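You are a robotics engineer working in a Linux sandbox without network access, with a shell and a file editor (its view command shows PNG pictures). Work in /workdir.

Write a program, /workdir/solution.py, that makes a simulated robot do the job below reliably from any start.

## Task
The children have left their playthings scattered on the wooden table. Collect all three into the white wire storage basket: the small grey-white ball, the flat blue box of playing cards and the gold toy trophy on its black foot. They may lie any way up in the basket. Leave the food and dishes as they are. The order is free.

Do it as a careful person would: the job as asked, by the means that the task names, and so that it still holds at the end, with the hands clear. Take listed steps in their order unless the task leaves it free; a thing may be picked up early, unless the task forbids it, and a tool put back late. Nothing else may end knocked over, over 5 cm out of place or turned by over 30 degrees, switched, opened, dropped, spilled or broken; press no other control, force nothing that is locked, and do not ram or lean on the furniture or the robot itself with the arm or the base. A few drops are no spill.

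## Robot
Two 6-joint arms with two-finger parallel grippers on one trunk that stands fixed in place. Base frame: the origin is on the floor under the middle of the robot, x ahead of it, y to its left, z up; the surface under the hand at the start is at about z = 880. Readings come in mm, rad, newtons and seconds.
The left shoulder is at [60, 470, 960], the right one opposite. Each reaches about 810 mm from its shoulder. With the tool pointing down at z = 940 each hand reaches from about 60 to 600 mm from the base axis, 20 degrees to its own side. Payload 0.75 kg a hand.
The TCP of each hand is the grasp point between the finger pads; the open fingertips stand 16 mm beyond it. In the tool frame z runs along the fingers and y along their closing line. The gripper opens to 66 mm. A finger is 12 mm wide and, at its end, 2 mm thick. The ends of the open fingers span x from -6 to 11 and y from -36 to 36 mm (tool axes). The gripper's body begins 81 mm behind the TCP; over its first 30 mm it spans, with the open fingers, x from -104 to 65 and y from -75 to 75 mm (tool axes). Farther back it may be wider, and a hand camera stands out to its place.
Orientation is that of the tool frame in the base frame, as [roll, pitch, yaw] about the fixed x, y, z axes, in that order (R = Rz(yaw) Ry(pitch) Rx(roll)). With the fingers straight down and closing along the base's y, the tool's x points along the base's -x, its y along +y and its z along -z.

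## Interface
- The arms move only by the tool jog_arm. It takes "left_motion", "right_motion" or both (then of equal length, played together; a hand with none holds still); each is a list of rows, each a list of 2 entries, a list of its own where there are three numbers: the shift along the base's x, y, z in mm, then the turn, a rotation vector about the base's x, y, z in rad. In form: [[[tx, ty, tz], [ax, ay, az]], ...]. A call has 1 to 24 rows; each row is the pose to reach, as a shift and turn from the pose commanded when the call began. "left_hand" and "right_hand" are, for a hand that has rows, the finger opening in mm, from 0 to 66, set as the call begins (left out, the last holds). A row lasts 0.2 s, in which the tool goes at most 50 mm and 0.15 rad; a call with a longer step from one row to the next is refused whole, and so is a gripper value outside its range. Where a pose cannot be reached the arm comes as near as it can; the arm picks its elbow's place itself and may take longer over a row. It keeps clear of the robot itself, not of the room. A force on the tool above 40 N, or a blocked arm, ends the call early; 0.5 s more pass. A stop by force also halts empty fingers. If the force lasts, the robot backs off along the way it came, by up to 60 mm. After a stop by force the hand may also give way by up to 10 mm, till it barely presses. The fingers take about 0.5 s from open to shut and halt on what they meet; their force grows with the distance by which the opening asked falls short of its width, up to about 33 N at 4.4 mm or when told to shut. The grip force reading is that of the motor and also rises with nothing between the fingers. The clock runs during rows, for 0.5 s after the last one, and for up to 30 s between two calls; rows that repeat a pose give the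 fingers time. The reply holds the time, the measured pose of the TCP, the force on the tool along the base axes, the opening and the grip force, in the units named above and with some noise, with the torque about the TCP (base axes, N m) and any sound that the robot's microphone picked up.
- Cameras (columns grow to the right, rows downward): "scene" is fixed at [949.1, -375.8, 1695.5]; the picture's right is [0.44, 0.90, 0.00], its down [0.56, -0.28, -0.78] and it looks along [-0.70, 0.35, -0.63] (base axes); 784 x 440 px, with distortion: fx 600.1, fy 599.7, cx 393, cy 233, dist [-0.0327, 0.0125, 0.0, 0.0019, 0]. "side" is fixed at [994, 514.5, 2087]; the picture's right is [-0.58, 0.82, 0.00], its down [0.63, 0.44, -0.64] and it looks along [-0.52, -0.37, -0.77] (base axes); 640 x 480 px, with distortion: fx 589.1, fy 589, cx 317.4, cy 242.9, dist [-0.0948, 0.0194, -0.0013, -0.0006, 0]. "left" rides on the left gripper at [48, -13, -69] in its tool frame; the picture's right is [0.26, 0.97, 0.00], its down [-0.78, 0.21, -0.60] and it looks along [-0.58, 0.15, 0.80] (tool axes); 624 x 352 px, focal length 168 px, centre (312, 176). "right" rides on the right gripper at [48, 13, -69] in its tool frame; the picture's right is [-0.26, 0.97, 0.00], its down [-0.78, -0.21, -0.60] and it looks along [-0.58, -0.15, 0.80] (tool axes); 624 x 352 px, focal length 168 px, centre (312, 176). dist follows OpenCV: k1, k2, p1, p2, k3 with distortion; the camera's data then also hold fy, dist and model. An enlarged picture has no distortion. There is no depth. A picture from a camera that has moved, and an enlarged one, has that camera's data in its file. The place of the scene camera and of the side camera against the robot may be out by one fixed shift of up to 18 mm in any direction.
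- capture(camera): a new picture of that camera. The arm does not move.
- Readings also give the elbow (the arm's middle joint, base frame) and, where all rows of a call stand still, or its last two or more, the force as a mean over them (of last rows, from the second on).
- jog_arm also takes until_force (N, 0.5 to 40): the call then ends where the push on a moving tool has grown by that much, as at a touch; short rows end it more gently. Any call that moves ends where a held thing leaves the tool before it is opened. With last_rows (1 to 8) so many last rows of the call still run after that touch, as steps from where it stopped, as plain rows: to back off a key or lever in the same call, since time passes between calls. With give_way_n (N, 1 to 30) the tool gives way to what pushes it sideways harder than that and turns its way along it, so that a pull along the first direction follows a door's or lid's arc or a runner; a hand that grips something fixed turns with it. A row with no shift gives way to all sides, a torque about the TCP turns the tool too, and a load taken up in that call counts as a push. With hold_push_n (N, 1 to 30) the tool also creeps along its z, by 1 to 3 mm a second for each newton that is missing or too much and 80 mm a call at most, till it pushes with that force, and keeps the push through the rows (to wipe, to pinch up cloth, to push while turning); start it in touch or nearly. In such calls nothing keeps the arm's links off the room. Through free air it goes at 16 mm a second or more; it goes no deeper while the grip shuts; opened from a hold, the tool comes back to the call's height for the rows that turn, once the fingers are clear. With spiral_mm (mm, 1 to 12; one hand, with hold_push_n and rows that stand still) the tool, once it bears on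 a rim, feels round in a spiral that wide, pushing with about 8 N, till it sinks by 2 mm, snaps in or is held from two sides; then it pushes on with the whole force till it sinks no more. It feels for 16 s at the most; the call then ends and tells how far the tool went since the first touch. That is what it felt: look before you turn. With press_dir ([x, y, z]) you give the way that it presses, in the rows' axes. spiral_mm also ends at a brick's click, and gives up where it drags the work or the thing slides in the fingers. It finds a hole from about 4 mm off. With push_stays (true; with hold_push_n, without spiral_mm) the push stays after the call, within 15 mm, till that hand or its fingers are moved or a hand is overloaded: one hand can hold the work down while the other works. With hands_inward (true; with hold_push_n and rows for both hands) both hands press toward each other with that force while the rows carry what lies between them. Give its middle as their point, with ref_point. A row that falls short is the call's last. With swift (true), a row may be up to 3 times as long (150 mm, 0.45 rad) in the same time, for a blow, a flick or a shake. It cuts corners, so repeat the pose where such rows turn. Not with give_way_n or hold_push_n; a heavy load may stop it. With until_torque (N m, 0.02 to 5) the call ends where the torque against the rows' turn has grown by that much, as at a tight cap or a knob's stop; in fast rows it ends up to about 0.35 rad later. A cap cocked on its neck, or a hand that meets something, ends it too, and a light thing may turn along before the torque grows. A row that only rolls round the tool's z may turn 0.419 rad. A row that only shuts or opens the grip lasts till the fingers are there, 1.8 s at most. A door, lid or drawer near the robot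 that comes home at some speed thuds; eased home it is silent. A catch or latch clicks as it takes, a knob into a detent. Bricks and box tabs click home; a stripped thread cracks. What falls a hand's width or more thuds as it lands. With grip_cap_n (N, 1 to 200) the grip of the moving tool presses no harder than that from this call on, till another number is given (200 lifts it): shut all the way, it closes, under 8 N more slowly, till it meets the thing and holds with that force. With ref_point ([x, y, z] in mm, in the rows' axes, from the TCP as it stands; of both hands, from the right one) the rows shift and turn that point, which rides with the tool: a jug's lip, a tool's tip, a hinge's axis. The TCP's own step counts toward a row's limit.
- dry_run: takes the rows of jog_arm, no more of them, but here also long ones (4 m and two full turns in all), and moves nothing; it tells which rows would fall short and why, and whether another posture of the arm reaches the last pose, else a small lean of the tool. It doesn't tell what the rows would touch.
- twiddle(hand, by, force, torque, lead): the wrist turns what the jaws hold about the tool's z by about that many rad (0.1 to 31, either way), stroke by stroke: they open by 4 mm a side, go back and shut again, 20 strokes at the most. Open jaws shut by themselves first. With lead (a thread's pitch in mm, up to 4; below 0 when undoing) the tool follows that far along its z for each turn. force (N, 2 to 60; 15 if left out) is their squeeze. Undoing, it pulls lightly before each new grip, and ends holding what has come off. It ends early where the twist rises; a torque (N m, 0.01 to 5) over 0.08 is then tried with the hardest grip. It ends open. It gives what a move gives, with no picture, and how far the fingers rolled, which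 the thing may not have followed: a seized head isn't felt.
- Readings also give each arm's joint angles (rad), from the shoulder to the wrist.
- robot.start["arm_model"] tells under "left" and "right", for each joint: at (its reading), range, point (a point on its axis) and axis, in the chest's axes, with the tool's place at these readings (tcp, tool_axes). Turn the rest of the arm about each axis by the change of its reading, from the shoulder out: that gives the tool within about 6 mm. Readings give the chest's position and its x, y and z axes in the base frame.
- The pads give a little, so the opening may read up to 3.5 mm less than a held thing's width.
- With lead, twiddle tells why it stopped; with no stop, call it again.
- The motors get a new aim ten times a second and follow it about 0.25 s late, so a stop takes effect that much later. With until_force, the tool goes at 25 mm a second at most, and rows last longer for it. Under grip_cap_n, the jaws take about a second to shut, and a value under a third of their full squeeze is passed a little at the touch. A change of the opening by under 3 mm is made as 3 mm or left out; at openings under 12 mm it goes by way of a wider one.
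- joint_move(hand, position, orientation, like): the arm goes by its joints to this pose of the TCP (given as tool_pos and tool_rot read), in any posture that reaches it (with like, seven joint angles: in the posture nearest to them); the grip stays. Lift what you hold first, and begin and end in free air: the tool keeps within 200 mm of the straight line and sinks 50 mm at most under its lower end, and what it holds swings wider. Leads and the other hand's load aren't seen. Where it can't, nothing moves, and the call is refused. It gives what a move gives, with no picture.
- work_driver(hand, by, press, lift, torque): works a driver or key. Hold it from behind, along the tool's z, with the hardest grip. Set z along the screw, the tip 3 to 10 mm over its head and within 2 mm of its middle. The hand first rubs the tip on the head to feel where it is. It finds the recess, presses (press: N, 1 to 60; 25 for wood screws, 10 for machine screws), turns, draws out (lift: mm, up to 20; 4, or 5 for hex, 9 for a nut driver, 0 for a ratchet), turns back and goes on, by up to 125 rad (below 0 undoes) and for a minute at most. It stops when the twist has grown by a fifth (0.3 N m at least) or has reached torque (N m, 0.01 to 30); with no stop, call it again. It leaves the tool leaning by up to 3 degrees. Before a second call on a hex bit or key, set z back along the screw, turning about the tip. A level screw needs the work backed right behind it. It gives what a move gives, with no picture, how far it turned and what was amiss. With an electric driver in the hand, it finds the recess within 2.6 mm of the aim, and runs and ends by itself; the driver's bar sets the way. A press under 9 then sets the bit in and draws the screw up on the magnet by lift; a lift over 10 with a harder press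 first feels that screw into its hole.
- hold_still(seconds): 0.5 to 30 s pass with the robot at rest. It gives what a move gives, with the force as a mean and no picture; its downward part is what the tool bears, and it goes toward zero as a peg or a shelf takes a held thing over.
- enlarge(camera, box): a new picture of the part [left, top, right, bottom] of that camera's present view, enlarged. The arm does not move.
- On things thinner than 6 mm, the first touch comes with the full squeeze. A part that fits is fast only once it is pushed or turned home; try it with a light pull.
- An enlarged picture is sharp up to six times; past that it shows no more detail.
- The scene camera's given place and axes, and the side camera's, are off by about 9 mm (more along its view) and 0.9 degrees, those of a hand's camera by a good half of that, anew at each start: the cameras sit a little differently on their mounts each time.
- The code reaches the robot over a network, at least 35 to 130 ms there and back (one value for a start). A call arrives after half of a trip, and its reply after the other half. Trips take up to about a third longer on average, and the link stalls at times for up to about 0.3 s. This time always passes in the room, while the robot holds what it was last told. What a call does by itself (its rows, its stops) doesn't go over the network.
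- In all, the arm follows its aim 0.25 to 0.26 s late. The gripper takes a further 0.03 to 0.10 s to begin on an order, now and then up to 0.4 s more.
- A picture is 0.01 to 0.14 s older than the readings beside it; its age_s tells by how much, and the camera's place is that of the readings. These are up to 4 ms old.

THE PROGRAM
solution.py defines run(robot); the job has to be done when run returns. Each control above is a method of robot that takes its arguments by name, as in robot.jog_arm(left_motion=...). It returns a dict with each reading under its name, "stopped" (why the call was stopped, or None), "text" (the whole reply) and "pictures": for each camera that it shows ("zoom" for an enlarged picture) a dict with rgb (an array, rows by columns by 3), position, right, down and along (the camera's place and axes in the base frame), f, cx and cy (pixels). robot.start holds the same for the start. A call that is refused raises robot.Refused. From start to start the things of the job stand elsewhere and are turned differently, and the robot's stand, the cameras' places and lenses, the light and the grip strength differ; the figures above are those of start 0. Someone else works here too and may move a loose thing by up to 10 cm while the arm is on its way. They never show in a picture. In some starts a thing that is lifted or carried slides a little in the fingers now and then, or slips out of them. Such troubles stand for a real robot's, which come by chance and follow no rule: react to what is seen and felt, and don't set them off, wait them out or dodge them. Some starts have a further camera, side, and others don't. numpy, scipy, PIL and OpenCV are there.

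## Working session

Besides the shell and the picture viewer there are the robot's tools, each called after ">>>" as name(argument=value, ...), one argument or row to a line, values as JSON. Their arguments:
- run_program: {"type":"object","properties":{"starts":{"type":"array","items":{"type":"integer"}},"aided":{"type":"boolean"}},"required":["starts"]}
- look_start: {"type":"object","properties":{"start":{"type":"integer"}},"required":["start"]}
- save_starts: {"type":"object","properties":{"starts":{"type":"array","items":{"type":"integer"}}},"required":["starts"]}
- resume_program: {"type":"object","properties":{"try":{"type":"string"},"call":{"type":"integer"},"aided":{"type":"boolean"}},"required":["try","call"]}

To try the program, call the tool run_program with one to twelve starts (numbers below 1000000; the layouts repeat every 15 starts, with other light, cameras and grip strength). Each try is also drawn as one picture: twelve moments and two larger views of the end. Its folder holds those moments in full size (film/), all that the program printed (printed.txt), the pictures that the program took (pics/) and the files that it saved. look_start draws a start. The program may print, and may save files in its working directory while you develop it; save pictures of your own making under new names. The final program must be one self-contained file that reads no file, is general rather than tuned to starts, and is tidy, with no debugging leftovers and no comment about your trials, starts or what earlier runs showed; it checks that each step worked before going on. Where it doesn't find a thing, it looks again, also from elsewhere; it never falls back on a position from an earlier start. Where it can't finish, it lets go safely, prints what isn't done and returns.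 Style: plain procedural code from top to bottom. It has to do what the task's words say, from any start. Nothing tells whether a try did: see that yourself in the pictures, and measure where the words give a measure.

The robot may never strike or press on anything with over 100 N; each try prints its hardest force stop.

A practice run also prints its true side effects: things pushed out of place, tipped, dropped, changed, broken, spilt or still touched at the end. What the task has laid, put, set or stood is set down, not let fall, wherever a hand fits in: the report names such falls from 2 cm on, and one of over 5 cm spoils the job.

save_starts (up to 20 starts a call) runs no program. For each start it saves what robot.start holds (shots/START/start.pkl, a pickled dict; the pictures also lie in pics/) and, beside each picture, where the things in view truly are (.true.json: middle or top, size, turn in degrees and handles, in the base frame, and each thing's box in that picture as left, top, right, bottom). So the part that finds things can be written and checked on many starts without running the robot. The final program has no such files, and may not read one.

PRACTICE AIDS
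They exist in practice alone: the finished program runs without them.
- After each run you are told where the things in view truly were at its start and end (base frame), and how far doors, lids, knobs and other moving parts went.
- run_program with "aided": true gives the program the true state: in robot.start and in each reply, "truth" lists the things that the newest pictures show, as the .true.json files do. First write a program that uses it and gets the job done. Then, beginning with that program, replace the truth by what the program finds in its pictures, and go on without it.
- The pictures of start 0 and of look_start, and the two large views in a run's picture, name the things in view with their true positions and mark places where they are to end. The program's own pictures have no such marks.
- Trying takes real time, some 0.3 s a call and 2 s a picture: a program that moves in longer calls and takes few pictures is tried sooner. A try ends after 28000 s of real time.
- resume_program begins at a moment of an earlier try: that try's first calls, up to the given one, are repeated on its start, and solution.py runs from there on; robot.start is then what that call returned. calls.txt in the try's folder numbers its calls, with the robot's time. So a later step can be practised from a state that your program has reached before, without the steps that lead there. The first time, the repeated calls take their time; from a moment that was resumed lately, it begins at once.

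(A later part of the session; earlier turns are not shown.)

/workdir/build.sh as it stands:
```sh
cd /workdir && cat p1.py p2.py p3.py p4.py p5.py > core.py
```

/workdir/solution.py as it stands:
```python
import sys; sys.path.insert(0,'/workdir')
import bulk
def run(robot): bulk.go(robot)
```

```bash
cd /workdir && cat p3.py p4.py
```

```text
# ---------------------------------------------------------------- the arms

def shoulder(hand):
    return np.array([60.0, 470.0 * SIDE[hand], 960.0])


def joint_angles(hand, pose):
    """Waist, shoulder, elbow and three wrist angles for tool poses; a stretched arm where they are too far."""
    x, y, z = np.moveaxis(pose[..., :3, 3] - HAND_LENGTH * pose[..., :3, 2] - shoulder(hand), -1, 0)
    waist = np.arctan2(y, x)
    bend = np.arccos(np.clip((x * x + y * y + z * z - UPPER_ARM ** 2 - FOREARM ** 2) / (2 * UPPER_ARM * FOREARM), -1, 1))
    lean = np.arctan2(np.hypot(x, y), z) - np.arctan2(FOREARM * np.sin(bend), UPPER_ARM + FOREARM * np.cos(bend))
    m = turn(y=-lean - bend) @ turn(z=-waist) @ pose[..., :3, :3]
    return np.stack([waist, lean, bend, np.arctan2(m[..., 1, 2], m[..., 0, 2]), np.arccos(np.clip(m[..., 2, 2], -1, 1)),
                     np.arctan2(m[..., 2, 1], -m[..., 2, 0])], -1)


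def tool_pose(hand, angles):
    waist, lean, bend, twist, pitch, roll = np.moveaxis(angles, -1, 0)
    upper = turn(z=waist) @ turn(y=lean)
    fore = upper @ turn(y=bend)
    tool = fore @ turn(z=twist) @ turn(y=pitch) @ turn(z=roll)
    return frame(tool, shoulder(hand) + UPPER_ARM * upper[..., 2] + FOREARM * fore[..., 2] + HAND_LENGTH * tool[..., 2])


def reachable(hand, pose):
    angles = joint_angles(hand, pose)
    return ((angles > JOINT_LOW) & (angles < JOINT_HIGH)).all(-1)


def pointing(yaw, tilt):
    """The tool's axes with the fingers down, tilted away from the hand's camera and then turned."""
    return turn(z=yaw) @ turn(y=-np.asarray(tilt)) @ np.diag([-1.0, 1.0, -1.0])


def read_pose(reply, hand):
    return frame(Rotation.from_euler("xyz", reply[hand + "_tool_rot"]).as_matrix(), reply[hand + "_tool_pos"])


def read_angles(state, hand):
    return joint_angles(hand, read_pose(state["reply"], hand))


def tool_now(state, hand):
    """Where the fingers truly are: each joint stands off its reading by a fixed angle."""
    return tool_pose(hand, read_angles(state, hand) + state[hand]["offsets"]) @ state[hand]["pads"]


def way_between(hand, start, goal, step):
    """Poses along the straight line to the goal, turned as the joints would turn them."""
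    angles = joint_angles(hand, np.array([start, goal]))
    count = int(max(norm(goal[:3, 3] - start[:3, 3]) / step, np.abs(angles[1] - angles[0]).max() * 250 / step)) + 1
    poses = tool_pose(hand, np.linspace(*angles, count + 1))
    poses[:, :3, 3] = np.linspace(start[:3, 3], goal[:3, 3], count + 1)
    poses[-1] = goal
    return poses[1:]


def joint_lag(arm, angles):
    """How far each soft joint rests from its command after it has risen (row 0) and fallen (row 1)."""
    reach = UPPER_ARM * np.sin(angles[1]) + FOREARM * np.sin(angles[1] + angles[2])
    sag = np.array([0, 0.0046 * (reach - 255), 0.45, 0, 0, 0])
    friction = 0.9 * np.array([0.12, 0.25 + 0.0019 * reach, 0.55, 0.2, 0.3, 0.15])
    return np.array([sag - friction, sag + friction]) * DEGREE + arm["lag"]


def move(state, hand, goals, step=25.0, free=True):
    """Take the fingers through these poses, with the joints' sag and friction made up for.

    A free move is one that touches nothing; it teaches the lag of the joints. Returns False if the move was stopped.
    """
    arm = state[hand]
    path = [tool_now(state, hand)]
    for goal in goals:
        path.extend(way_between(hand, path[-1], goal, step))
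    wanted = joint_angles(hand, np.array(path) @ inv(arm["pads"])) - arm["offsets"]
    at, aim, run = wanted[0], joint_angles(hand, arm["command"]), np.zeros(6)
    commands = [arm["command"]]
    for angles in wanted[1:]:
        change = np.where(np.abs(angles - at) > 0.07 * DEGREE, angles - at, 0)
        lag = joint_lag(arm, angles)
        aim = np.select([change > 0, change < 0], [angles - lag[0], angles - lag[1]], aim)
        at, run = at + change, np.where(change * run < 0, 0, run) + change
        command = tool_pose(hand, aim)
        jump = vector_of(inv(commands[-1]) @ command)
        count = int(max(norm(jump[:3]) / 0.14, norm(jump[3:]) / 45)) + 1
        commands.extend(commands[-1] @ pose_of(np.linspace(0, jump, count + 1)[1:]))
    commands.append(commands[-1])
    for first in range(1, len(commands), 21):
        base, part = arm["command"], np.array(commands[first:first + 21])
        turns = Rotation.from_matrix(part[:, :3, :3] @ base[:3, :3].T).as_rotvec()
        rows = np.stack([part[:, :3, 3] - base[:3, 3], turns], 1).tolist()
        try:
            state["reply"] = state["robot"].jog_arm(**{hand + "_motion": rows})
        except state["robot"].Refused:
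            return False
        if state["reply"]["stopped"]:
            arm["command"] = read_pose(state["reply"], hand)
            return False
        arm["command"] = part[-1]
    if free:
        rose, reached = run > 0, read_angles(state, hand)
        surprise = reached - aim - np.where(rose, *joint_lag(arm, reached))
        surprise = np.clip(surprise, -DEGREE, DEGREE) * (np.abs(reached - wanted[0]) > 0.15 * DEGREE)
        arm["lag"] += surprise * np.where([rose, ~rose], 0.8, 0.4)
    return True


def settle(state, hand, goal, within=1.5):
    """Trim the fingers' place till it is this near to the goal."""
    for _ in range(3):
        if norm(tool_now(state, hand)[:3, 3] - goal[:3, 3]) < within:
            break
        if not move(state, hand, [goal]):
            return False
    return True


def set_fingers(state, hand, width):
    """Open or shut the fingers where they are, and tell how wide they then stand."""
    rows = [[[0, 0, 0], [0, 0, 0]]] * 4
    state["reply"] = state["robot"].jog_arm(**{hand + "_motion": rows, hand + "_hand": width})
    return state["reply"][hand + "_width"]


def holds(state, hand):
    return 10 < state["reply"][hand + "_width"] < 65


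# ---------------------------------------------------------------- cameras

def view_of(state, camera, picture=None):
    """A picture of this camera (or none yet) with the camera's true pose."""
    picture = picture or state["robot"].start["pictures"][camera]
    if camera not in SIDE:
        return make_view(picture, state["fixed"][camera])
    tool = tool_now(state, camera)
    return make_view(picture, tool @ state[camera]["camera"], tool, state["reply"][camera + "_width"])


def look(state, camera):
    """A wide picture with its colour classes. Where it is overexposed, its white parts do not count."""
    view = view_of(state, camera, state["robot"].capture(camera=camera)["pictures"][camera])
    glare = patches(view["rgb"].min(2) > 228, 15)
    if glare.mean() > 0.1:
        view["clear"] *= 1 - glare
    view["classes"] = colour_classes(view) if glare.mean() < 0.3 else None
    return view


def look_closely(state, camera, points):
    """An enlarged picture that takes in these points."""
    wide = view_of(state, camera)
    size = np.array(wide["rgb"].shape[1::-1], float)
    where = np.clip(pixels(wide, points), 0, size)
    part = size * np.clip((np.ptp(where, axis=0) / size).max(), 0.2, 0.95)
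    corner = np.clip((where.min(0) + where.max(0) - part) / 2, 0, size - part)
    box = np.r_[corner, corner + part].round().astype(int).tolist()
    return view_of(state, camera, state["robot"].enlarge(camera=camera, box=box)["pictures"]["zoom"])


def calibrate_camera(state, hand):
    """Find how the hand's camera truly sits, from where it shows the open fingertips."""
    tool, edges = tool_now(state, hand), finger_outline(state["reply"][hand + "_width"])
    view = look_closely(state, hand, apply(tool, lattice([-25, 22], [-48, 48], [8])))
    view["clear"][:] = 1
    fitted, share, _ = align(view, "fingers", lambda eye: edges, tool, view["pose"][:3, 3], spread_of(0.4, 0.4, 6, 6))
    if share < 0.6:
        return False
    state[hand]["camera"] = inv(fitted) @ view["pose"]
    return True


def calibrate_arms(state, rough, sightings):
    """From sightings of the basket, work out its pose and how far each joint stands off its reading."""
    def unpack(x):
        arms = {hand: (part[:6], shifted(pose_of(part[6:]), PAD_MIDDLE)) for hand, part in zip(SIDE, np.split(x[3:], 2))}
        return rough @ frame(turn(z=x[0]), [x[1], x[2], 0]), arms

    doubt = np.r_[np.array([1, 0.6, 0.7, 2.5, 2.5, 2.5]) * DEGREE, spread_of(0.3, 0.3, 0.7, 0.7)]
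    doubt = np.r_[1.5 * DEGREE, 15, 15, doubt, doubt]

    def misfit(x):
        basket, arms = unpack(x)
        errors = [vector_of(inv(tool_pose(hand, angles + arms[hand][0]) @ arms[hand][1]) @ basket @ inv(seen))
                  for hand, angles, seen in sightings]
        return np.r_[np.ravel(errors / spread_of(0.2, 0.2, 1, 1)), x / doubt]

    state["basket"], arms = unpack(least_squares(misfit, 0 * doubt, x_scale=doubt, loss="soft_l1").x)
    for hand in SIDE:
        state[hand]["offsets"], state[hand]["pads"] = arms[hand]


# ---------------------------------------------------------------- what is where

def rest(name, pose):
    """How a toy rests: "usual", "over" (a box on a narrow face, a trophy on its side) or "leaning"."""
    up = np.abs(pose[2, :3])
    if name == "ball" or up[2] > 0.98:
        return "usual"
    return "over" if (up[2] < 0.3 if name == "trophy" else up.max() > 0.98) else "leaning"


def basket_cells(state):
    return (np.abs((GRID - state["basket"][:2, 3]) @ state["basket"][:2, :2]) < BASKET_HALF).all(-1)


def in_basket(state, pose):
    return bool((np.abs((inv(state["basket"]) @ pose)[:2, 3]) < BASKET_HALF).all())


def bareness(state):
    """For each cell, the share of the pictures of it that have shown bare wood."""
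    return state["bare counts"] / np.maximum(state["view counts"], 1)


def table_cells(state):
    """The table's top: all that lies between the parts that were seen bare."""
    bare = patches(bareness(state) > 0.6, 7)
    if not bare.any():
        return WITHIN_REACH
    return cv2.fillConvexPoly(bare, cv2.convexHull(cv2.findNonZero(bare)), 1) > 0


def inland(state, places):
    """How far these places lie from the table's edge."""
    distance = cv2.distanceTransform(table_cells(state).astype(np.uint8), cv2.DIST_L2, 3) * CELL
    return sample(distance, (places[:, :2] - GRID[0, 0])[:, ::-1] / CELL)


def obstacles(state, leaving_out=None):
    """Points on the basket and on the toys."""
    things = dict(state["toys"], basket=state["basket"])
    return np.concatenate([apply(pose, surface(name)) for name, pose in things.items()
                           if pose is not None and name != leaving_out])


def front_of_dishes(state):
    """The x at which the part of the table begins that is laid with food and dishes."""
    covered = patches(table_cells(state) & (bareness(state) < 0.3), 5).sum(1)
    growth = np.convolve(covered, np.repeat([1, -1], 10), "same") * (GRID[:, 0, 0] > state["basket"][0, 3] + 60)
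    return GRID[growth.argmax() if growth.max() > 100 else -1, 0, 0] - 28


def dishes(state):
    """Points in the space of the food and dishes. Pale crockery is easily missed, so all of the laid part counts as taken."""
    return lattice(front_of_dishes(state) + np.array([0, 30, 70]), np.arange(-750, 751, 15),
                   TABLE + np.linspace(20, DISH_HEIGHT, 4))


# ---------------------------------------------------------------- planning

def clearance(poses, points):
    """The least distance of the gripper at these poses from the points and, but for its fingers, from the table."""
    poses = np.reshape(poses, (-1, 4, 4))
    middle, half = GRIPPER.mean(1), np.ptp(GRIPPER, axis=1) / 2
    over_table = apply(poses, middle[2:])[..., 2] - np.abs(poses[:, 2, :3]) @ half[2:].T - TABLE
    local = apply(inv(poses), points).reshape(-1, 3)
    gaps = np.abs(local[(np.abs(local - [-20, 0, -110]) < [125, 115, 170]).all(1), None] - middle) - half
    distances = norm(np.maximum(gaps, 0), axis=-1) + np.minimum(gaps.max(-1), 0)
    return min(distances.min(initial=40), over_table.min())


def spacing(points, others, most=40):
    near = others[norm(others - points.mean(0), axis=1) < 90 + most]
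    return norm(points[:, None] - near, axis=-1).min(initial=most)


def crowding(gap, least=4):
    """The cost of passing at this distance."""
    return np.where(gap > least, np.maximum(20 - gap, 0) ** 2 / 8, np.inf)


def strain(hand, poses):
    """The cost of the arm's posture, without bound where it cannot be taken."""
    angles = joint_angles(hand, poses)
    cost = 2 * angles[..., 3] ** 2 + 0.4 * angles[..., 5] ** 2 + 100 * np.maximum(0.8 - angles[..., 2], 0) ** 2
    return np.where(reachable(hand, poses), cost, np.inf)


def cheapest(state, costs, further_cost):
    """The least total cost and its index; the further cost is worked out only for those that could still win.

    After setbacks the costs are shaken a little, so that another way is tried.
    """
    costs = costs + np.random.default_rng(state["setbacks"]).random(len(costs)) * 2 * min(state["setbacks"], 4)
    best = (np.inf, None)
    for index in np.argsort(costs)[:4000]:
        if costs[index] >= best[0] - 1:
            break
        total = costs[index] + further_cost(index)
        if total < best[0]:
            best = (total, index)
    return best


def carry_height(name, thing):
    """How high a toy is lifted: over the basket, with room for one that is held across its length to tip in the fingers."""
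    return BASKET_TOP + {"ball": 20, "box": 35, "trophy": 20 if rest(name, thing) == "usual" else 60}[name]


def basket_spots(state, hand, name, thing):
    """Places for a toy on the basket's floor or, at a higher cost, on the box that lies there."""
    spots = lattice(np.arange(-140, 141, 10), np.arange(-40, 41, 20), [BASKET_FLOOR, BASKET_FLOOR + 2 * BOX_HALF[2]])
    toward_arm = np.sign((inv(state["basket"]) @ np.r_[shoulder(hand), 1])[0])
    liked, leeway = {"ball": (90, 12), "box": (10, 8), "trophy": (115, 15)}[name]
    costs = np.minimum(np.abs((spots[:, 0] - toward_arm * liked) / leeway) ** 1.7, 40) + np.abs(spots[:, 1]) / 10
    stacked, spots, box = spots[:, 2] > BASKET_FLOOR, apply(state["basket"], spots), state["toys"]["box"]
    on_box = np.zeros(len(spots), bool)
    if name != "box" and box is not None and rest("box", box) == "usual":
        on_box = (np.abs(apply(inv(box), spots)[:, :2]) < BOX_HALF[:2] + 35).all(1)
        costs += stacked * (35 + norm(spots - box[:3, 3], axis=1) / 2)
    return spots[on_box | ~stacked], costs[on_box | ~stacked]


def table_spots(state, hand, name, thing):
    """Places for a toy on the table, well away from its edge and from everything on it."""
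    spots = np.insert(GRID[::6, ::6][WITHIN_REACH[::6, ::6]], 2, TABLE, 1)
    others = np.r_[obstacles(state, name), dishes(state)]
    room = norm(spots[:, None, :2] - others[:, :2], axis=-1).min(1)
    costs = np.maximum(160 - room, 0) / 3 + np.maximum(90 - inland(state, spots), 0) + norm(spots - shoulder(hand), axis=1) / 40
    best = np.argsort(costs)[:40]
    return spots[best], costs[best] - costs.min()


def plan_release(state, hand, name, grip, thing, spots_for):
    """How to set down a toy that sits like this in the tool and rested like that on the table.

    Returns the cost, and the tool's poses over the place and at it.
    """
    spots, spot_costs = spots_for(state, hand, name, thing)
    upright = name == "trophy" and rest(name, thing) == "usual"
    tilts = [0] if upright else [-30, -15, 0, 15, 30] if name == "ball" else [-22, -12, 0, 12, 22]
    spot, yaw, tilt = lattice(range(len(spots)), np.arange(0, 360, 15), tilts).T
    spot, tool, skin = spot.astype(int), thing @ inv(grip), surface(name)

    def resting(tilt):
        things = frame(turn(z=heading(state["basket"]) + yaw * DEGREE) @ turn(y=-tilt * DEGREE)
                       @ turn(z=-heading(tool)) @ thing[:3, :3], spots[spot])
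        return raised(things, -(things[:, 2, :3] @ skin.T).min(1)) @ inv(grip)

    # For reach, the way down may slant along the tool, and the toy may be carried with some more tilt.
    lows, highs, high_costs = resting(tilt), [], []
    lean, rise = lows[:, :2, 2] / lows[:, 2, 2:3], TABLE + carry_height(name, thing) - spots[spot, 2]
    for sway in (0, 10, 20):
        swayed = resting(tilt + np.where(lows[:, 2, 0] > 0.01, -sway, sway))
        for slant in (0, 0.6, 1.2):
            highs.append(shifted(swayed, np.c_[lean * slant * rise[:, None] + 1.2 * sway * unit(lean), rise]))
            high_costs.append(strain(hand, highs[-1]) + 2 * slant + sway / 6)
    highs, high_costs = np.stack(highs, 1), np.stack(high_costs, 1)
    costs = spot_costs[spot] + strain(hand, lows) + high_costs.min(1) + np.abs(tilt) * (0.02 if name == "ball" else 0.7)
    costs += 20 * (lows[:, 2, 2] + 0.92) ** 2 + 10 * (lows[:, :3, 1] @ state["basket"][:3, 0]) ** 4
    others, chosen = obstacles(state, name), {}
    higher = {level: others[others[:, 2] > level + 8] for level in spots[:, 2]}
    for level, points in higher.items():
        part = (spots[spot, 2] == level) & np.isfinite(costs)
        footprints = apply(lows[part] @ grip, skin)[..., :2]
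        costs[part] += crowding(KDTree(points[:, :2]).query(footprints, distance_upper_bound=20)[0].min(1), 10)

    def further_cost(i):
        if np.isinf(crowding(clearance(lows[i], others))):
            return np.inf

        def tightness(k):
            way = way_between(hand, highs[i, k], lows[i], 35)
            gap = min(spacing(points, higher[spots[spot[i], 2]]) for points in apply(way[:-1] @ grip, skin))
            return crowding(clearance(way, others)) + crowding(gap, 10)

        cost, chosen[i] = cheapest(state, high_costs[i], tightness)
        return cost - high_costs[i].min()

    cost, best = cheapest(state, costs, further_cost)
    return (cost, None, None) if best is None else (cost, highs[best, chosen[best]], lows[best])


def grasp_choices(name, thing):
    """Tool poses at which the toy can be held, and their costs."""
    level, tilts, lie = frame(position=thing[:3, 3]), np.arange(-40, 51, 10), rest(name, thing)
    if lie == "leaning" and name == "box":
        return np.zeros((0, 4, 4)), np.zeros(0)
    if lie == "usual" and name == "box":
        yaw, tilt = lattice([0, 180], tilts).T
        tools = raised(frame(pointing(yaw * DEGREE, tilt * DEGREE)), 3 + 5.5 * np.abs(np.sin(tilt * DEGREE)) - BOX_HALF[2])
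        tools[:, :3, 3] -= tools[:, :3, 2] * [12, 16, 16]
        return thing @ tools, ((tilt - 15) / 15) ** 2
    if lie == "usual":
        yaw, tilt = lattice(np.arange(0, 360, 15), tilts).T
        return level @ frame(pointing(yaw * DEGREE, tilt * DEGREE), [0, 0, 57 * (name == "trophy")]), (tilt / 20) ** 2
    # A toy that has fallen over is taken with the fingers closing along its z, or across it at the trophy's stem.
    along_z = np.arctan2(-thing[0, 2], thing[1, 2])
    yaw, tilt = lattice([0, 180], tilts).T
    tools, costs = level @ frame(pointing(along_z + yaw * DEGREE, tilt * DEGREE)), ((tilt - 10) / 15) ** 2
    if name == "box":
        return raised(tools, np.abs(thing[2, :3]) @ BOX_HALF - 20), costs
    foot = backed_off(shifted(tools, -62 * thing[:3, 2]), 30)
    stem = level @ frame(pointing(along_z + (yaw + 90) * DEGREE, tilt * DEGREE), -15 * thing[:3, 2])
    rolled = [stem @ frame(turn(*(roll * DEGREE * thing[:3, 2] @ stem[:, :3, :3]).T)) for roll in (-20, 20)]
    return np.concatenate([stem, *rolled, foot]), np.concatenate([costs, costs + 6, costs + 6, costs + 20])


def way_in(name, thing, grasp, side):
    """The tool's poses from just over the toy to the grasp.

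    The flat box is hardly narrower than the open fingers. So the finger on this side dips just under its top and
    nudges it along; that leaves just enough room for the other finger.
    """
    if name != "box" or rest(name, thing) != "usual":
        return np.array([raised(backed_off(grasp, 25), 33), grasp])
    outward, tip = side * grasp[:3, 1], apply(grasp, np.array([[0, 33 * side, 16]]))[0]
    roll, out, up = np.array([[10, 4, 30], [10, 4, 12.5], [10, -4, 12.5], [2, -7, 12.5], [0, -8, 0]]).T
    rolled = frame(turn(*np.outer(np.cross([0, 0, 1], outward), roll * DEGREE))) @ shifted(grasp, -tip)
    return raised(shifted(rolled, tip + np.outer(out, outward)), up)


def way_up(name, thing, tool):
    """The tool's poses as it lifts a toy: a tilted tool also draws back, away from what made it tilt."""
    back = -tool[:3, 2] * [1, 1, 0] * (tool[2, 2] > -0.9)
    heights = (25, 60, 120, carry_height(name, thing))
    return np.array([shifted(tool, back * min(height, 60) + [0, 0, height]) for height in heights])


def way_over(state, hand, name, goal):
    """The tool's poses on the way to the goal, raised wherever the held toy would hang lower than it does there."""
    way = way_between(hand, tool_now(state, hand), goal, 14)
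    lowest = apply(way @ state[hand]["grip"], surface(name))[..., 2].min(1)
    return raised(way, np.maximum(lowest[-1] - lowest, 0))


def plan_grasp(state, hand, name, spots_for):
    """The best grasp from which the toy can also be set down: its own cost, its tool pose and the finger that leads."""
    thing, sides = state["toys"][name], [-1, 1] if name == "box" else [1]
    grasps, costs = (np.repeat(part, len(sides), 0) for part in grasp_choices(name, thing))
    costs = np.where(reachable(hand, backed_off(grasps, 110)), costs + strain(hand, grasps), np.inf)
    sides, kinds = np.resize(sides, len(grasps)), [tuple(row) for row in grasps[:, 2].round(1)]
    others, clutter = obstacles(state, name), dishes(state)
    later_costs = {}

    def further_cost(i):
        poses = np.r_[way_in(name, thing, grasps[i], sides[i]), backed_off(grasps[i], [70, 110]), way_up(name, thing, grasps[i])]
        cost = crowding(clearance(poses, others)) + crowding(clearance(poses, clutter), -np.inf) / 4
        cost += strain(hand, poses[-1]) / 2
        if np.isfinite(cost) and kinds[i] not in later_costs:
            later_costs[kinds[i]] = plan_release(state, hand, name, inv(grasps[i]) @ thing, thing, spots_for)[0] / 2
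        return cost + later_costs.get(kinds[i], 0)

    cost, best = cheapest(state, costs, further_cost)
    return (cost, None, None) if best is None else (cost - later_costs[kinds[best]], grasps[best], sides[best])


def plan_slide(state, hand, name):
    """How to slide a toy into the open with the shut fingers on its top: the cost, the tool's pose there and the shift."""
    skin = apply(state["toys"][name], surface(name))
    highest = skin[skin[:, 2] > skin[:, 2].max() - 4]
    top = highest.mean(0) if name == "box" else highest[0]
    others, clutter = obstacles(state, name), dishes(state)
    shifts = np.concatenate([ring(distance, 0, 16) for distance in (45, 80, 120)])
    room = np.array([spacing(skin + shift, np.r_[others, clutter], 80) for shift in shifts])
    tightest = np.array([min(spacing(skin + part * shift, others) for part in (0.25, 0.5, 0.75)) for shift in shifts])
    usable = (tightest >= min(spacing(skin, others), 15)) & (inland(state, top + shifts) > 45)
    index, yaw, tilt = lattice(range(len(shifts)), np.arange(0, 360, 15), np.arange(-40, 41, 10)).T
    index, tools = index.astype(int), backed_off(frame(pointing(yaw * DEGREE, tilt * DEGREE), top), 16)
    costs = np.where(usable, 80 - room + norm(shifts, axis=1) / 8, np.inf)[index] + (tilt / 20) ** 2
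    costs += strain(hand, tools) + strain(hand, shifted(tools, shifts[index])) + strain(hand, backed_off(tools, 110)) / 4

    def further_cost(i):
        poses = np.r_[backed_off(tools[i], [0, 40, 80, 110]), shifted(tools[i], np.outer([0.5, 1], shifts[index[i]]))]
        return crowding(clearance(poses, others)) + crowding(clearance(poses, clutter), -np.inf) / 4

    cost, best = cheapest(state, costs, further_cost)
    return (cost, None, None) if best is None else (cost, tools[best], shifts[index[best]])


def plan_vantage(state, hand, target):
    """A pose over everything on the table from which the hand's camera has the target in clear view, or None."""
    yaw, tilt, height = lattice(np.arange(-120, 121, 30), np.arange(0, 61, 10), [1110, 1160]).T
    poses = frame(pointing(yaw * DEGREE, tilt * DEGREE), target)
    poses = backed_off(poses, (height - target[2]) / np.cos(tilt * DEGREE))
    best = cheapest(state, strain(hand, poses) + (tilt / 15) ** 2 + (1160 - height) / 50, lambda i: 0)[1]
    return None if best is None else poses[best]


def plan_sighting(state, hand, roll):
    """A pose with about this roll of the wrist from which the hand's camera shows much of the basket."""
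    x, y, yaw, tilt = lattice([-90, -30, 30], [100, 180, 260], np.arange(0, 360, 20), [-15, 0, 15, 30]).T
    poses = frame(pointing(yaw * DEGREE, tilt * DEGREE), state["basket"][:3, 3] + np.c_[x, y * SIDE[hand], 0 * x + 250])
    view, wires = view_of(state, hand), apply(state["basket"], basket_wires()[::8, :3])
    where = pixels(view, apply(tool_now(state, hand) @ inv(poses), wires))
    costs = strain(hand, poses) + 8 * np.abs(joint_angles(hand, poses)[:, 5] - roll) - 25 * sample(view["clear"], where).mean(1)
    return poses[cheapest(state, costs, lambda i: 0)[1]]
```

```bash
cd /workdir && cat p5.py; cat wrap.py; cat rep.sh; cat tmp/sol_wrap.py
```

```text
# ---------------------------------------------------------------- finding things

def levelled(basket):
    return frame(turn(z=heading(basket)), [*basket[:2, 3], TABLE])


def quality(fit):
    return fit[1] * fit[2]


def hands_for(place):
    return sorted(SIDE, key=lambda hand: norm(place - shoulder(hand)))


def other_hand(hand):
    return "left" if hand == "right" else "right"


def travel(state, hand, goal):
    """Take an empty hand to the goal: straight where that is clear, else up over everything, across and down."""
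    start, height = tool_now(state, hand), TABLE + BASKET_TOP + 45
    stops = [raised(pose, height - pose[2, 3]) for pose in (start, goal) if pose[2, 3] < height]
    if stops and clearance(way_between(hand, start, goal, 25), np.r_[obstacles(state), dishes(state)]) > 18:
        stops = []
    return move(state, hand, stops + [goal])


def go_home(state, hand):
    """Take the hand clear of everything, to where its camera overlooks its side of the table."""
    home = frame(pointing(-0.3 * SIDE[hand], 0.33), [280, 335 * SIDE[hand], 1235])
    for _ in range(3):
        if norm(tool_now(state, hand)[:3, 3] - home[:3, 3]) < 30:
            break
        travel(state, hand, home)


def calibrate(state):
    """Bring both arms and all cameras into agreement, with the basket as the common mark. Returns False if that fails."""
    marks = {camera: search_basket(look(state, camera)) for camera in state["fixed"]}
    witness = max(marks, key=lambda camera: quality(marks[camera]))
    found = marks[witness]
    if quality(found) < 0.4:
        found = max((search_basket(look(state, hand)) for hand in SIDE), key=quality)
    if quality(found) < 0.3:
        return False
    state["basket"] = rough = levelled(found[0])
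    sightings = []
    for hand in SIDE:
        seated, earlier = calibrate_camera(state, hand), len(sightings)
        for roll in np.array([-1.8, 1.8, 0.0]) * SIDE[hand]:
            travel(state, hand, plan_sighting(state, hand, roll))
            seated = seated or calibrate_camera(state, hand)
            view, tool = look(state, hand), tool_now(state, hand)
            spread = spread_of(3, 3, 14, 6) if len(sightings) == earlier else spread_of(2, 2, 7, 6)
            basket, share, seen = align(view, "basket", lambda eye: basket_wires(), state["basket"], tool[:3, 3], spread)
            if seated and share > 0.4 and seen > 0.3:
                sightings.append((hand, read_angles(state, hand), inv(tool) @ basket))
                calibrate_arms(state, rough, sightings)
        go_home(state, hand)
        if len(sightings) < earlier + 2:
            return False
    views = {camera: look(state, camera) for camera in marks}
    fits = {camera: fit_thing(views[camera], "basket", marks[camera][0], spread_of(0.3, 1, 5, 2)) for camera in marks}
    if quality(fits[witness]) < 0.6 * quality(marks[witness]) or norm((fits[witness][0] - marks[witness][0])[:3, 3]) > 8:
        return False
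    for camera, view in views.items():
        fit = fit_thing(view, "basket", state["basket"], spread_of(1, 1, 18, 10))
        if quality(fit) > 0.4:
            state["fixed"][camera] = state["basket"] @ inv(fit[0]) @ view["pose"]
    return True


def follow_basket(state, views):
    """Note where the basket now stands. Returns True if it has been moved."""
    views = views[:len(state["fixed"])]
    fit = max((fit_thing(view, "basket", state["basket"], spread_of(0.1, 1, 4, 1)) for view in views), key=quality)
    if quality(fit) < 0.6:
        fit = max([fit] + [search_basket(view) for view in views], key=quality)
    change = inv(state["basket"]) @ levelled(fit[0])
    moved = quality(fit) > 0.4 and norm(change[:2, 3]) + BASKET_HALF[0] * abs(change[1, 0]) > 10
    if moved:
        state["basket"] = levelled(fit[0])
    return moved


def locate(state, views, name, weight):
    """The toy's pose as the pictures show it, or None. A pose that was measured closely is kept while it still fits."""
    measured = state["measured"].get(name)
    weight = weight * np.where(basket_cells(state) & (name in state["delivered"]), 1.4, 1)
    if measured is not None:
        weight = weight * np.where(norm(GRID - measured[:2, 3], axis=-1) < 20, 1.4, 1)
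    score, pose = search_toy(views, name, weight, state["doubted"][name])
    if score < LEAST_SCORE[name]:
        return None
    pose = raised(pose, BASKET_FLOOR * in_basket(state, pose))
    return measured if measured is not None and norm((pose - measured)[:3, 3]) < 24 else pose


def survey(state, thorough):
    """Look with every camera, if thorough also from several places, and note where everything is."""
    views = [look(state, camera) for camera in [*state["fixed"], *SIDE]]
    follow_basket(state, views)
    for hand in SIDE if thorough else ():
        for y in (100, 330, 560):
            vantage = plan_vantage(state, hand, np.array([450, y * SIDE[hand], TABLE]))
            if vantage is not None and travel(state, hand, vantage):
                views.append(look(state, hand))
        go_home(state, hand)
    for view in views:
        if view["classes"]:
            state["bare counts"] += top_view(view, view["classes"]["wood"], 0)
            state["view counts"] += top_view(view, view["clear"], 0)
    likely = WITHIN_REACH & (GRID[..., 0] < front_of_dishes(state) + 30)
    weight = np.maximum(table_cells(state) * np.where(likely, 1, 0.6 * thorough), basket_cells(state))
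    for name in TOYS:
        state["toys"][name] = locate(state, views, name, weight)


def basket_changed(state, held):
    """Look whether the basket, or a toy in it, has been moved, and note where to."""
    views = [look(state, camera) for camera in [*state["fixed"], *SIDE]]
    inside = [name for name, pose in state["toys"].items() if name != held and pose is not None and in_basket(state, pose)]
    changed = follow_basket(state, views)
    for name in inside:
        pose = locate(state, views, name, basket_cells(state))
        if pose is not None and norm((pose - state["toys"][name])[:2, 3]) > 24:
            state["toys"][name], changed = pose, True
    return changed


def measure(state, hand, name, doubt, tilt=1.0):
    """Measure a toy's pose with the hand's camera or, failing that, with a fixed one that shows it very clearly.

    Returns False if it is not within about doubt of its known place.
    """
    known = state["toys"][name]
    around = apply(known, surface(name) + unit(surface(name)) * (8 + 1.5 * doubt))
    can_turn = name == "box" or rest(name, known) != "usual"
    spread = spread_of(tilt, doubt * 0.7 if can_turn else 0.01, doubt, 2 + tilt)
    for camera in [hand, *state["fixed"]]:
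        pose, share, seen = fit_thing(look_closely(state, camera, around), name, known, spread)
        if share > (LEAST_SHARE[name] if camera == hand else 0.8) and seen > 0.3:
            state["toys"][name] = state["measured"][name] = pose
            return True
    return False


def confirm(state, name):
    """Look at a toy from close by. Returns the hand that has measured it, or None if it is not there."""
    known = state["toys"][name]
    for hand in hands_for(known[:3, 3]):
        vantage = plan_vantage(state, hand, known[:3, 3])
        if vantage is None:
            continue
        if travel(state, hand, vantage) and (measure(state, hand, name, 9) or measure(state, hand, name, 14, 14)):
            return hand
        break
    state["measured"].pop(name, None)
    state["doubted"][name].append(known)
    return None


def has_slid(state, hand, name):
    """Look whether the held toy has turned or slid between the pads, and note how it now sits."""
    if name == "ball":
        return False
    tool, grip = tool_now(state, hand), state[hand]["grip"]
    view = look_closely(state, hand, apply(tool @ grip, surface(name) * 1.3))
    view["pose"] = state[hand]["camera"]
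    spread = np.array([2 * DEGREE, 12 * DEGREE, 2 * DEGREE, 4, 1.5, 4])
    fitted, share, seen = align(view, name, lambda eye: outline(name, eye, state["toys"][name][2, :3]), grip, np.zeros(3), spread)
    if share < LEAST_SHARE[name] or seen < 0.3 or norm(apply(fitted - grip, surface(name)), axis=1).max() < 12:
        return False
    state[hand]["grip"] = fitted
    return True


# ---------------------------------------------------------------- handling

def short_of(state, hand, goal):
    """How far over the goal the fingers have stayed."""
    return tool_now(state, hand)[2, 3] - goal[2, 3]


def pick(state, hand, name, grasp, side):
    """Close in on the toy, measuring it again on the way, and grip it. Returns False, with the hand clear, if that fails.

    After a setback the grasp is tried a little higher or lower.
    """
    hold = inv(state["toys"][name]) @ raised(grasp, (0, 2, -2)[state["setbacks"] % 3])
    narrowest, widest = GRIP_WIDTHS[name][rest(name, state["toys"][name]) != "usual"]
    if not travel(state, hand, backed_off(grasp, 110)) or not measure(state, hand, name, 5):
        return False
    for _ in range(3):
        hover = way_in(name, state["toys"][name], state["toys"][name] @ hold, side)[0]
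        if not move(state, hand, [raised(hover, 15), hover], 15) or not measure(state, hand, name, 4):
            break
        thing = state["toys"][name]
        way = way_in(name, thing, thing @ hold, side)
        if norm((way[0] - tool_now(state, hand))[:3, 3]) > 6:
            continue
        del state["measured"][name]
        if settle(state, hand, way[0]) and move(state, hand, way[1:], 4, free=False) and short_of(state, hand, way[-1]) < 7:
            if narrowest < set_fingers(state, hand, 0) < widest:
                state["toys"][name] = shifted(thing, (way[-1] - thing @ hold)[:3, 3])
                state[hand]["grip"] = inv(tool_now(state, hand)) @ state["toys"][name]
                return True
            set_fingers(state, hand, 66)
        move(state, hand, [raised(tool_now(state, hand), 25)], 8)
        break
    move(state, hand, [backed_off(grasp, 110)], 15)
    return False


def carry(state, hand, goals, step=18.0):
    return holds(state, hand) and move(state, hand, goals, step) and holds(state, hand)


def bring_down(state, hand, name, way):
    """Carry the toy to the top of this way and nearly to its end. Returns False where anything is not as planned."""
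    for leg in (way_over(state, hand, name, way[0]), way[way[:, 2, 3] > way[-1, 2, 3] + 35][-1:]):
        if not carry(state, hand, leg, 16) or short_of(state, hand, leg[-1]) > 12:
            return False
        if any([has_slid(state, hand, name), basket_changed(state, name)]):
            return False
    return True


def set_down(state, hand, name, low):
    """Lower the held toy step by step till it rests, let it go and lift the fingers off it."""
    for pose in way_between(hand, tool_now(state, hand), low, 14):
        if not move(state, hand, [pose], 5, free=False) or short_of(state, hand, pose) > 7:
            break
    set_fingers(state, hand, 66)
    state["toys"][name] = tool_now(state, hand) @ state[hand]["grip"]
    if in_basket(state, state["toys"][name]):
        state["delivered"].add(name)
    move(state, hand, [raised(tool_now(state, hand), 22)], 6)


def put(state, hand, name, spots_for):
    """Carry the toy that has just been gripped to one of these spots. Returns False if it has not got there.

    Where there is no way to them, the toy goes to a free place on the table, or back to where it was.
    """
    thing = state["toys"][name]
    rise = way_up(name, thing, tool_now(state, hand))
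    lifted = carry(state, hand, rise[:1], 6) and carry(state, hand, rise[1:])
    if lifted:
        has_slid(state, hand, name)
    for aim in [spots_for] * 5 + [table_spots] * 3:
        if not lifted or not holds(state, hand):
            break
        _, high, low = plan_release(state, hand, name, state[hand]["grip"], thing, aim)
        if high is None:
            continue
        way = np.r_[[high], way_between(hand, high, low, 10)]
        if bring_down(state, hand, name, way):
            set_down(state, hand, name, low)
            move(state, hand, [way[len(way) // 2]], 15)
            measure(state, hand, name, 6, 4)
            move(state, hand, [high], 18)
            return aim is spots_for
        if short_of(state, hand, high) < -15:
            move(state, hand, [high], 15)
        state["setbacks"] += 1
    back = thing @ inv(state[hand]["grip"])
    if holds(state, hand):
        carry(state, hand, way_up(name, thing, back)[rise[:, 2, 3] < tool_now(state, hand)[2, 3] + 40][::-1])
    if holds(state, hand):
        set_down(state, hand, name, back)
    set_fingers(state, hand, 66)
    return False


def slide(state, hand, name, tool, shift):
    """Press the shut fingers lightly on the toy and draw it into the open."""
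    touch = inv(state["toys"][name]) @ tool
    if not travel(state, hand, backed_off(tool, 110)):
        return
    if move(state, hand, [backed_off(tool, 40)], 15) and measure(state, hand, name, 5):
        tool = shifted(tool, (state["measured"].pop(name) @ touch - tool)[:3, 3])
        set_fingers(state, hand, 0)
        if move(state, hand, [raised(tool, 12)], 8):
            move(state, hand, [raised(tool, -6), shifted(raised(tool, -6), shift)], 5, free=False)
        move(state, hand, [backed_off(tool_now(state, hand), 40)], 8)
        set_fingers(state, hand, 66)
    move(state, hand, [backed_off(tool_now(state, hand), 70)], 15)


def set_aside(state, name):
    """Move a toy that is in the way to a free place on the table. Returns False if it has not got there."""
    for hand in SIDE:
        go_home(state, hand)
    state["delivered"].discard(name)
    hand = confirm(state, name)
    if hand is None:
        return False
    _, grasp, side = plan_grasp(state, hand, name, table_spots)
    return grasp is not None and pick(state, hand, name, grasp, side) and put(state, hand, name, table_spots)


def collect(state, name):
    """One attempt at a toy that lies outside the basket. Returns False after a setback.

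    Where the toy is hard to get at or has no room, another toy is set aside instead, or it is slid into the open.
    """
    place, too_tight = state["toys"][name][:3, 3], 22 + 8 * state["setbacks"]
    others = [(other, pose) for other, pose in state["toys"].items() if other != name and pose is not None]
    for hand in hands_for(place):
        go_home(state, other_hand(hand))
        cost, grasp, side = plan_grasp(state, hand, name, basket_spots)
        for other, pose in others if cost > too_tight else ():
            if grasp is None if in_basket(state, pose) else norm(pose[:3, 3] - place) < 200:
                without = dict(state, toys={**state["toys"], other: None})
                if plan_grasp(without, hand, name, basket_spots)[0] < min(too_tight, cost - 10):
                    return set_aside(state, other)
        if grasp is None or (name == "box" and cost > too_tight):
            _, tool, shift = plan_slide(state, hand, name)
            if tool is not None:
                slide(state, hand, name, tool, shift)
                return False
        if grasp is not None:
            return pick(state, hand, name, grasp, side) and put(state, hand, name, basket_spots)
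    return False


# ---------------------------------------------------------------- the job

def new_state(robot):
    state = {"robot": robot, "reply": robot.start, "setbacks": 0,
             "bare counts": np.zeros(GRID.shape[:2]), "view counts": np.zeros(GRID.shape[:2]),
             "toys": dict.fromkeys(TOYS), "measured": {}, "delivered": set(), "doubted": {name: [] for name in TOYS}}
    pictures = robot.start["pictures"]
    state["fixed"] = {camera: given_pose(picture) for camera, picture in pictures.items() if camera not in SIDE}
    for hand in SIDE:
        tool = read_pose(robot.start, hand)
        state[hand] = {"command": tool, "lag": np.zeros((2, 6)), "offsets": np.zeros(6), "pads": frame(position=PAD_MIDDLE),
                       "camera": inv(tool) @ given_pose(pictures[hand])}
    return state


def is_collected(state, name):
    """Whether the latest survey shows the toy in the basket, where it was set down or where a close look has shown it."""
    pose = state["toys"][name]
    return pose is not None and in_basket(state, pose) and (name in state["delivered"] or pose is state["measured"].get(name))


def run(robot):
    state = new_state(robot)
    for _ in range(3):
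        if calibrate(state):
            break
        state["setbacks"] += 1
        for hand in SIDE:
            go_home(state, hand)
    else:
        print("Not done: the basket could not be located, so no toy has been moved.")
        return

    attempts, lost = dict.fromkeys(TOYS, 0), False
    while True:
        survey(state, lost)
        left = [name for name in TOYS if not is_collected(state, name)]
        worth_trying = [name for name in left if attempts[name] < 12]
        if not worth_trying:
            break
        name = min(worth_trying, key=lambda name: attempts[name] // 6)
        attempts[name] += 1
        lost = state["toys"][name] is None or confirm(state, name) is None
        done = not lost and (in_basket(state, state["toys"][name]) or collect(state, name))
        state["setbacks"] = 0 if done else state["setbacks"] + 1
        for hand in SIDE:
            go_home(state, hand)
    print("Not done: not seen in the basket: " + ", ".join(left) if left else "All three toys are in the basket.")
"""dev wrapper: logs what core does"""
import sys,pickle,time,traceback; sys.path.insert(0,'/workdir')
import numpy as np, cv2
import core as K
from tools import draw,grid,save
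np.set_printoptions(suppress=True,precision=1,linewidth=200)
NAMES={'ball':'dryer ball','box':'playing card box','trophy':'trophy','basket':'freezer basket'}
LOG=[];IMS=[];TR={};OUT=open('log.txt','w');S={}
def say(*a): print(*a,file=OUT,flush=True)
def vec(T):
    v=K.vector_of(T); v[:3]/=K.DEGREE; return v
def desc(T): return 'None' if T is None else f"({T[0,3]:.0f},{T[1,3]:.0f},{T[2,3]:.0f} y{np.degrees(K.heading(T)):.0f} t{np.degrees(np.arcsin(np.clip(-T[2,0],-1,1))):.0f} u{T[2,2]:.2f})"
def tru(n):
    t=TR.get(NAMES[n]); return '' if not t else f"[true {[int(v) for v in t['centre']]} y{t.get('yaw')} t{t.get('tilt','')}]"
class Proxy:
    def __init__(s,r): s.r=r; s.start=r.start; s.Refused=r.Refused; s.n=0; s.note(r.start)
    def note(s,x):
        for t in x.get('truth') or []:
            o=TR.get(t['name']); TR[t['name']]=t
            if o and np.linalg.norm(np.subtract(o['centre'],t['centre']))>(12 if t["name"] in NAMES.values() else 2) and NAMES.get(S.get('held'))!=t['name']: say('   MOVED',s.n,t['name'],o['centre'],t['centre'])
    def __getattr__(s,k):
        def f(**a):
            try: x=getattr(s.r,k)(**a)
            except s.Refused as e: say('   REFUSED',e); raise
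            s.n+=1; s.note(x)
            if x.get('stopped'): say('   STOP',s.n,str(x['stopped'])[:150])
            return x
        return f
def wrap(name,after,before=None):
    f=getattr(K,name,None)
    if f is None: return
    def g(*a,**k):
        if before: before(*a,**k)
        t=time.time(); r=f(*a,**k); S['dt']=time.time()-t; after(r,*a,**k); return r
    setattr(K,name,g)
def slim(v): return {k:x for k,x in v.items() if k!='classes'}
def a_align(r,view,name,edges,pose,pivot,spread):
    P,q,seen=r; d=vec(P@np.linalg.inv(pose)); d[3:]=P[:3,3]-pose[:3,3]
    if not(name=='basket' and 'dist' in view and (q<.5 or S.get('cal'))): say(f'  #{S["p"].n} fit {name} q{q:.2f} seen{seen:.2f} d{d} {desc(P)}',tru(name) if name in NAMES else '')
    if name not in('fingers','basket') or q<.5 and 'dist' not in view:
        im=draw(K,view,edges(K.apply(np.linalg.inv(P),view['pose'][None,:3,3])[0]),P); cv2.putText(im,f'{S["p"].n} {name} {q:.2f}',(5,25),0,.8,(0,255,0),2); IMS.append(im)
    if name!='basket' or not S.get('cal'): LOG.append(('fit',name,slim(view),pose,pivot,spread,r,dict(TR)))
def a_move(r,state,hand,goals,step=25,free=True,**k):
    e=(K.tool_now(state,hand)-goals[-1])[:3,3]; rp=state['reply']; F=np.array(rp[hand+"_wrist_force"])
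    S['F']=max(S.get('F',0),np.linalg.norm(F))
    if step<25 or not r or np.linalg.norm(e)>8: say(f'  #{S["p"].n} {hand[0]} mv {desc(goals[-1])} e{e} F{F.round()} w{rp[hand+"_width"]}','' if r else 'STOPPED',tru(S['held']) if S.get('held') else '')
def a_search(r,views,name,*a,**k):
    say(f' search {name} {r[0]:.2f} {desc(r[1])}',tru(name))
    if len(LOG)==0 or LOG[-1][0]!='search': LOG.append(('search',[slim(w) for w in views],dict(TR)))
def a_put(r,s,h,n,f): S['held']=None; say(f'PUT {n}',r,f.__name__[:5],desc(s['toys'][n]),tru(n))
def a_cal(r,s): S['cal']=r; say('CAL',r,s['left']['offsets']/K.DEGREE,s['right']['offsets']/K.DEGREE,desc(s.get('basket')),tru('basket'))
def go(robot,fn=None,drop=False):
    wrap('align',a_align); wrap('move',a_move); wrap('search_toy',a_search)
    wrap('set_fingers',lambda r,s,h,w,**k: say(f'  #{S["p"].n} {h[0]} fingers {w} -> {r} grip {s["reply"][h+"_grip_force"]}'))
    for p in('plan_grasp','plan_slide'): wrap(p,lambda r,s,h,n,*a,p=p: say(f' {p} {h} {n} {[k for k,v in s['toys'].items() if v is None]} cost {r[0]:.0f} {desc(r[1])} {r[2]} {S["dt"]:.1f}s'))
    wrap('pick',lambda r,s,h,n,*a: say(f'PICK {n}',r)); wrap('put',a_put,lambda s,h,n,f:S.update(held=n))
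    wrap('has_slid',lambda r,s,h,n: r and say(f'SLID {n}',desc(K.tool_now(s,h)@s[h]['grip']),tru(n)))
    wrap('confirm',lambda r,s,n: say(f'CONFIRM {n}',r)); wrap('slide',lambda r,s,h,n,*a: say(f'SLIDE {n}',tru(n)))
    wrap('basket_changed',lambda r,*a: r and say('BASKET CHANGED')); wrap('follow_basket',lambda r,s,v: r and say('BASKET MOVED',desc(s['basket']),tru('basket')))
    wrap('calibrate',a_cal,lambda s:S.update(cal=False)); wrap('survey',lambda r,s,t:None,lambda s,t:say('SURVEY',t))
    S['p']=Proxy(robot)
    if drop: S['p'].start=dict(robot.start,pictures={k:v for k,v in robot.start['pictures'].items() if k!='side'})
    try: (fn or K.run)(S['p'])
    except Exception: say(traceback.format_exc()); raise
    finally:
        say('END maxF',round(S.get('F',0)))
        pickle.dump(LOG,open('log.pkl','wb'))
        if IMS: save('fits.png',grid(IMS[:24],4,468,264))
# short digest of runs: sh rep.sh 013
for d in /workdir/runs/$1*; do echo "$(basename $d): $(grep -E 'KNOCK|PICK|PUT|CAL|SLID|STOP |MOVED|CHANGED|REFUSED|Error|None$|END|SURVEY True' $d/log.txt | sed -E 's/^(CAL|PUT \w+) (True|False)( table)?.*/\1 \2\3/; s/ True//; s/^ +//; s/; the commanded.*//; s/\.0//g' | tr '\n' ';') $(cat $d/printed.txt | tail -1)"; done
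import sys; sys.path.insert(0,'/workdir')
import wrap
def run(robot): wrap.go(robot)
```

```bash
cd /workdir && sh build.sh && cp tmp/sol_wrap.py solution.py
```

```text
(no output)
```

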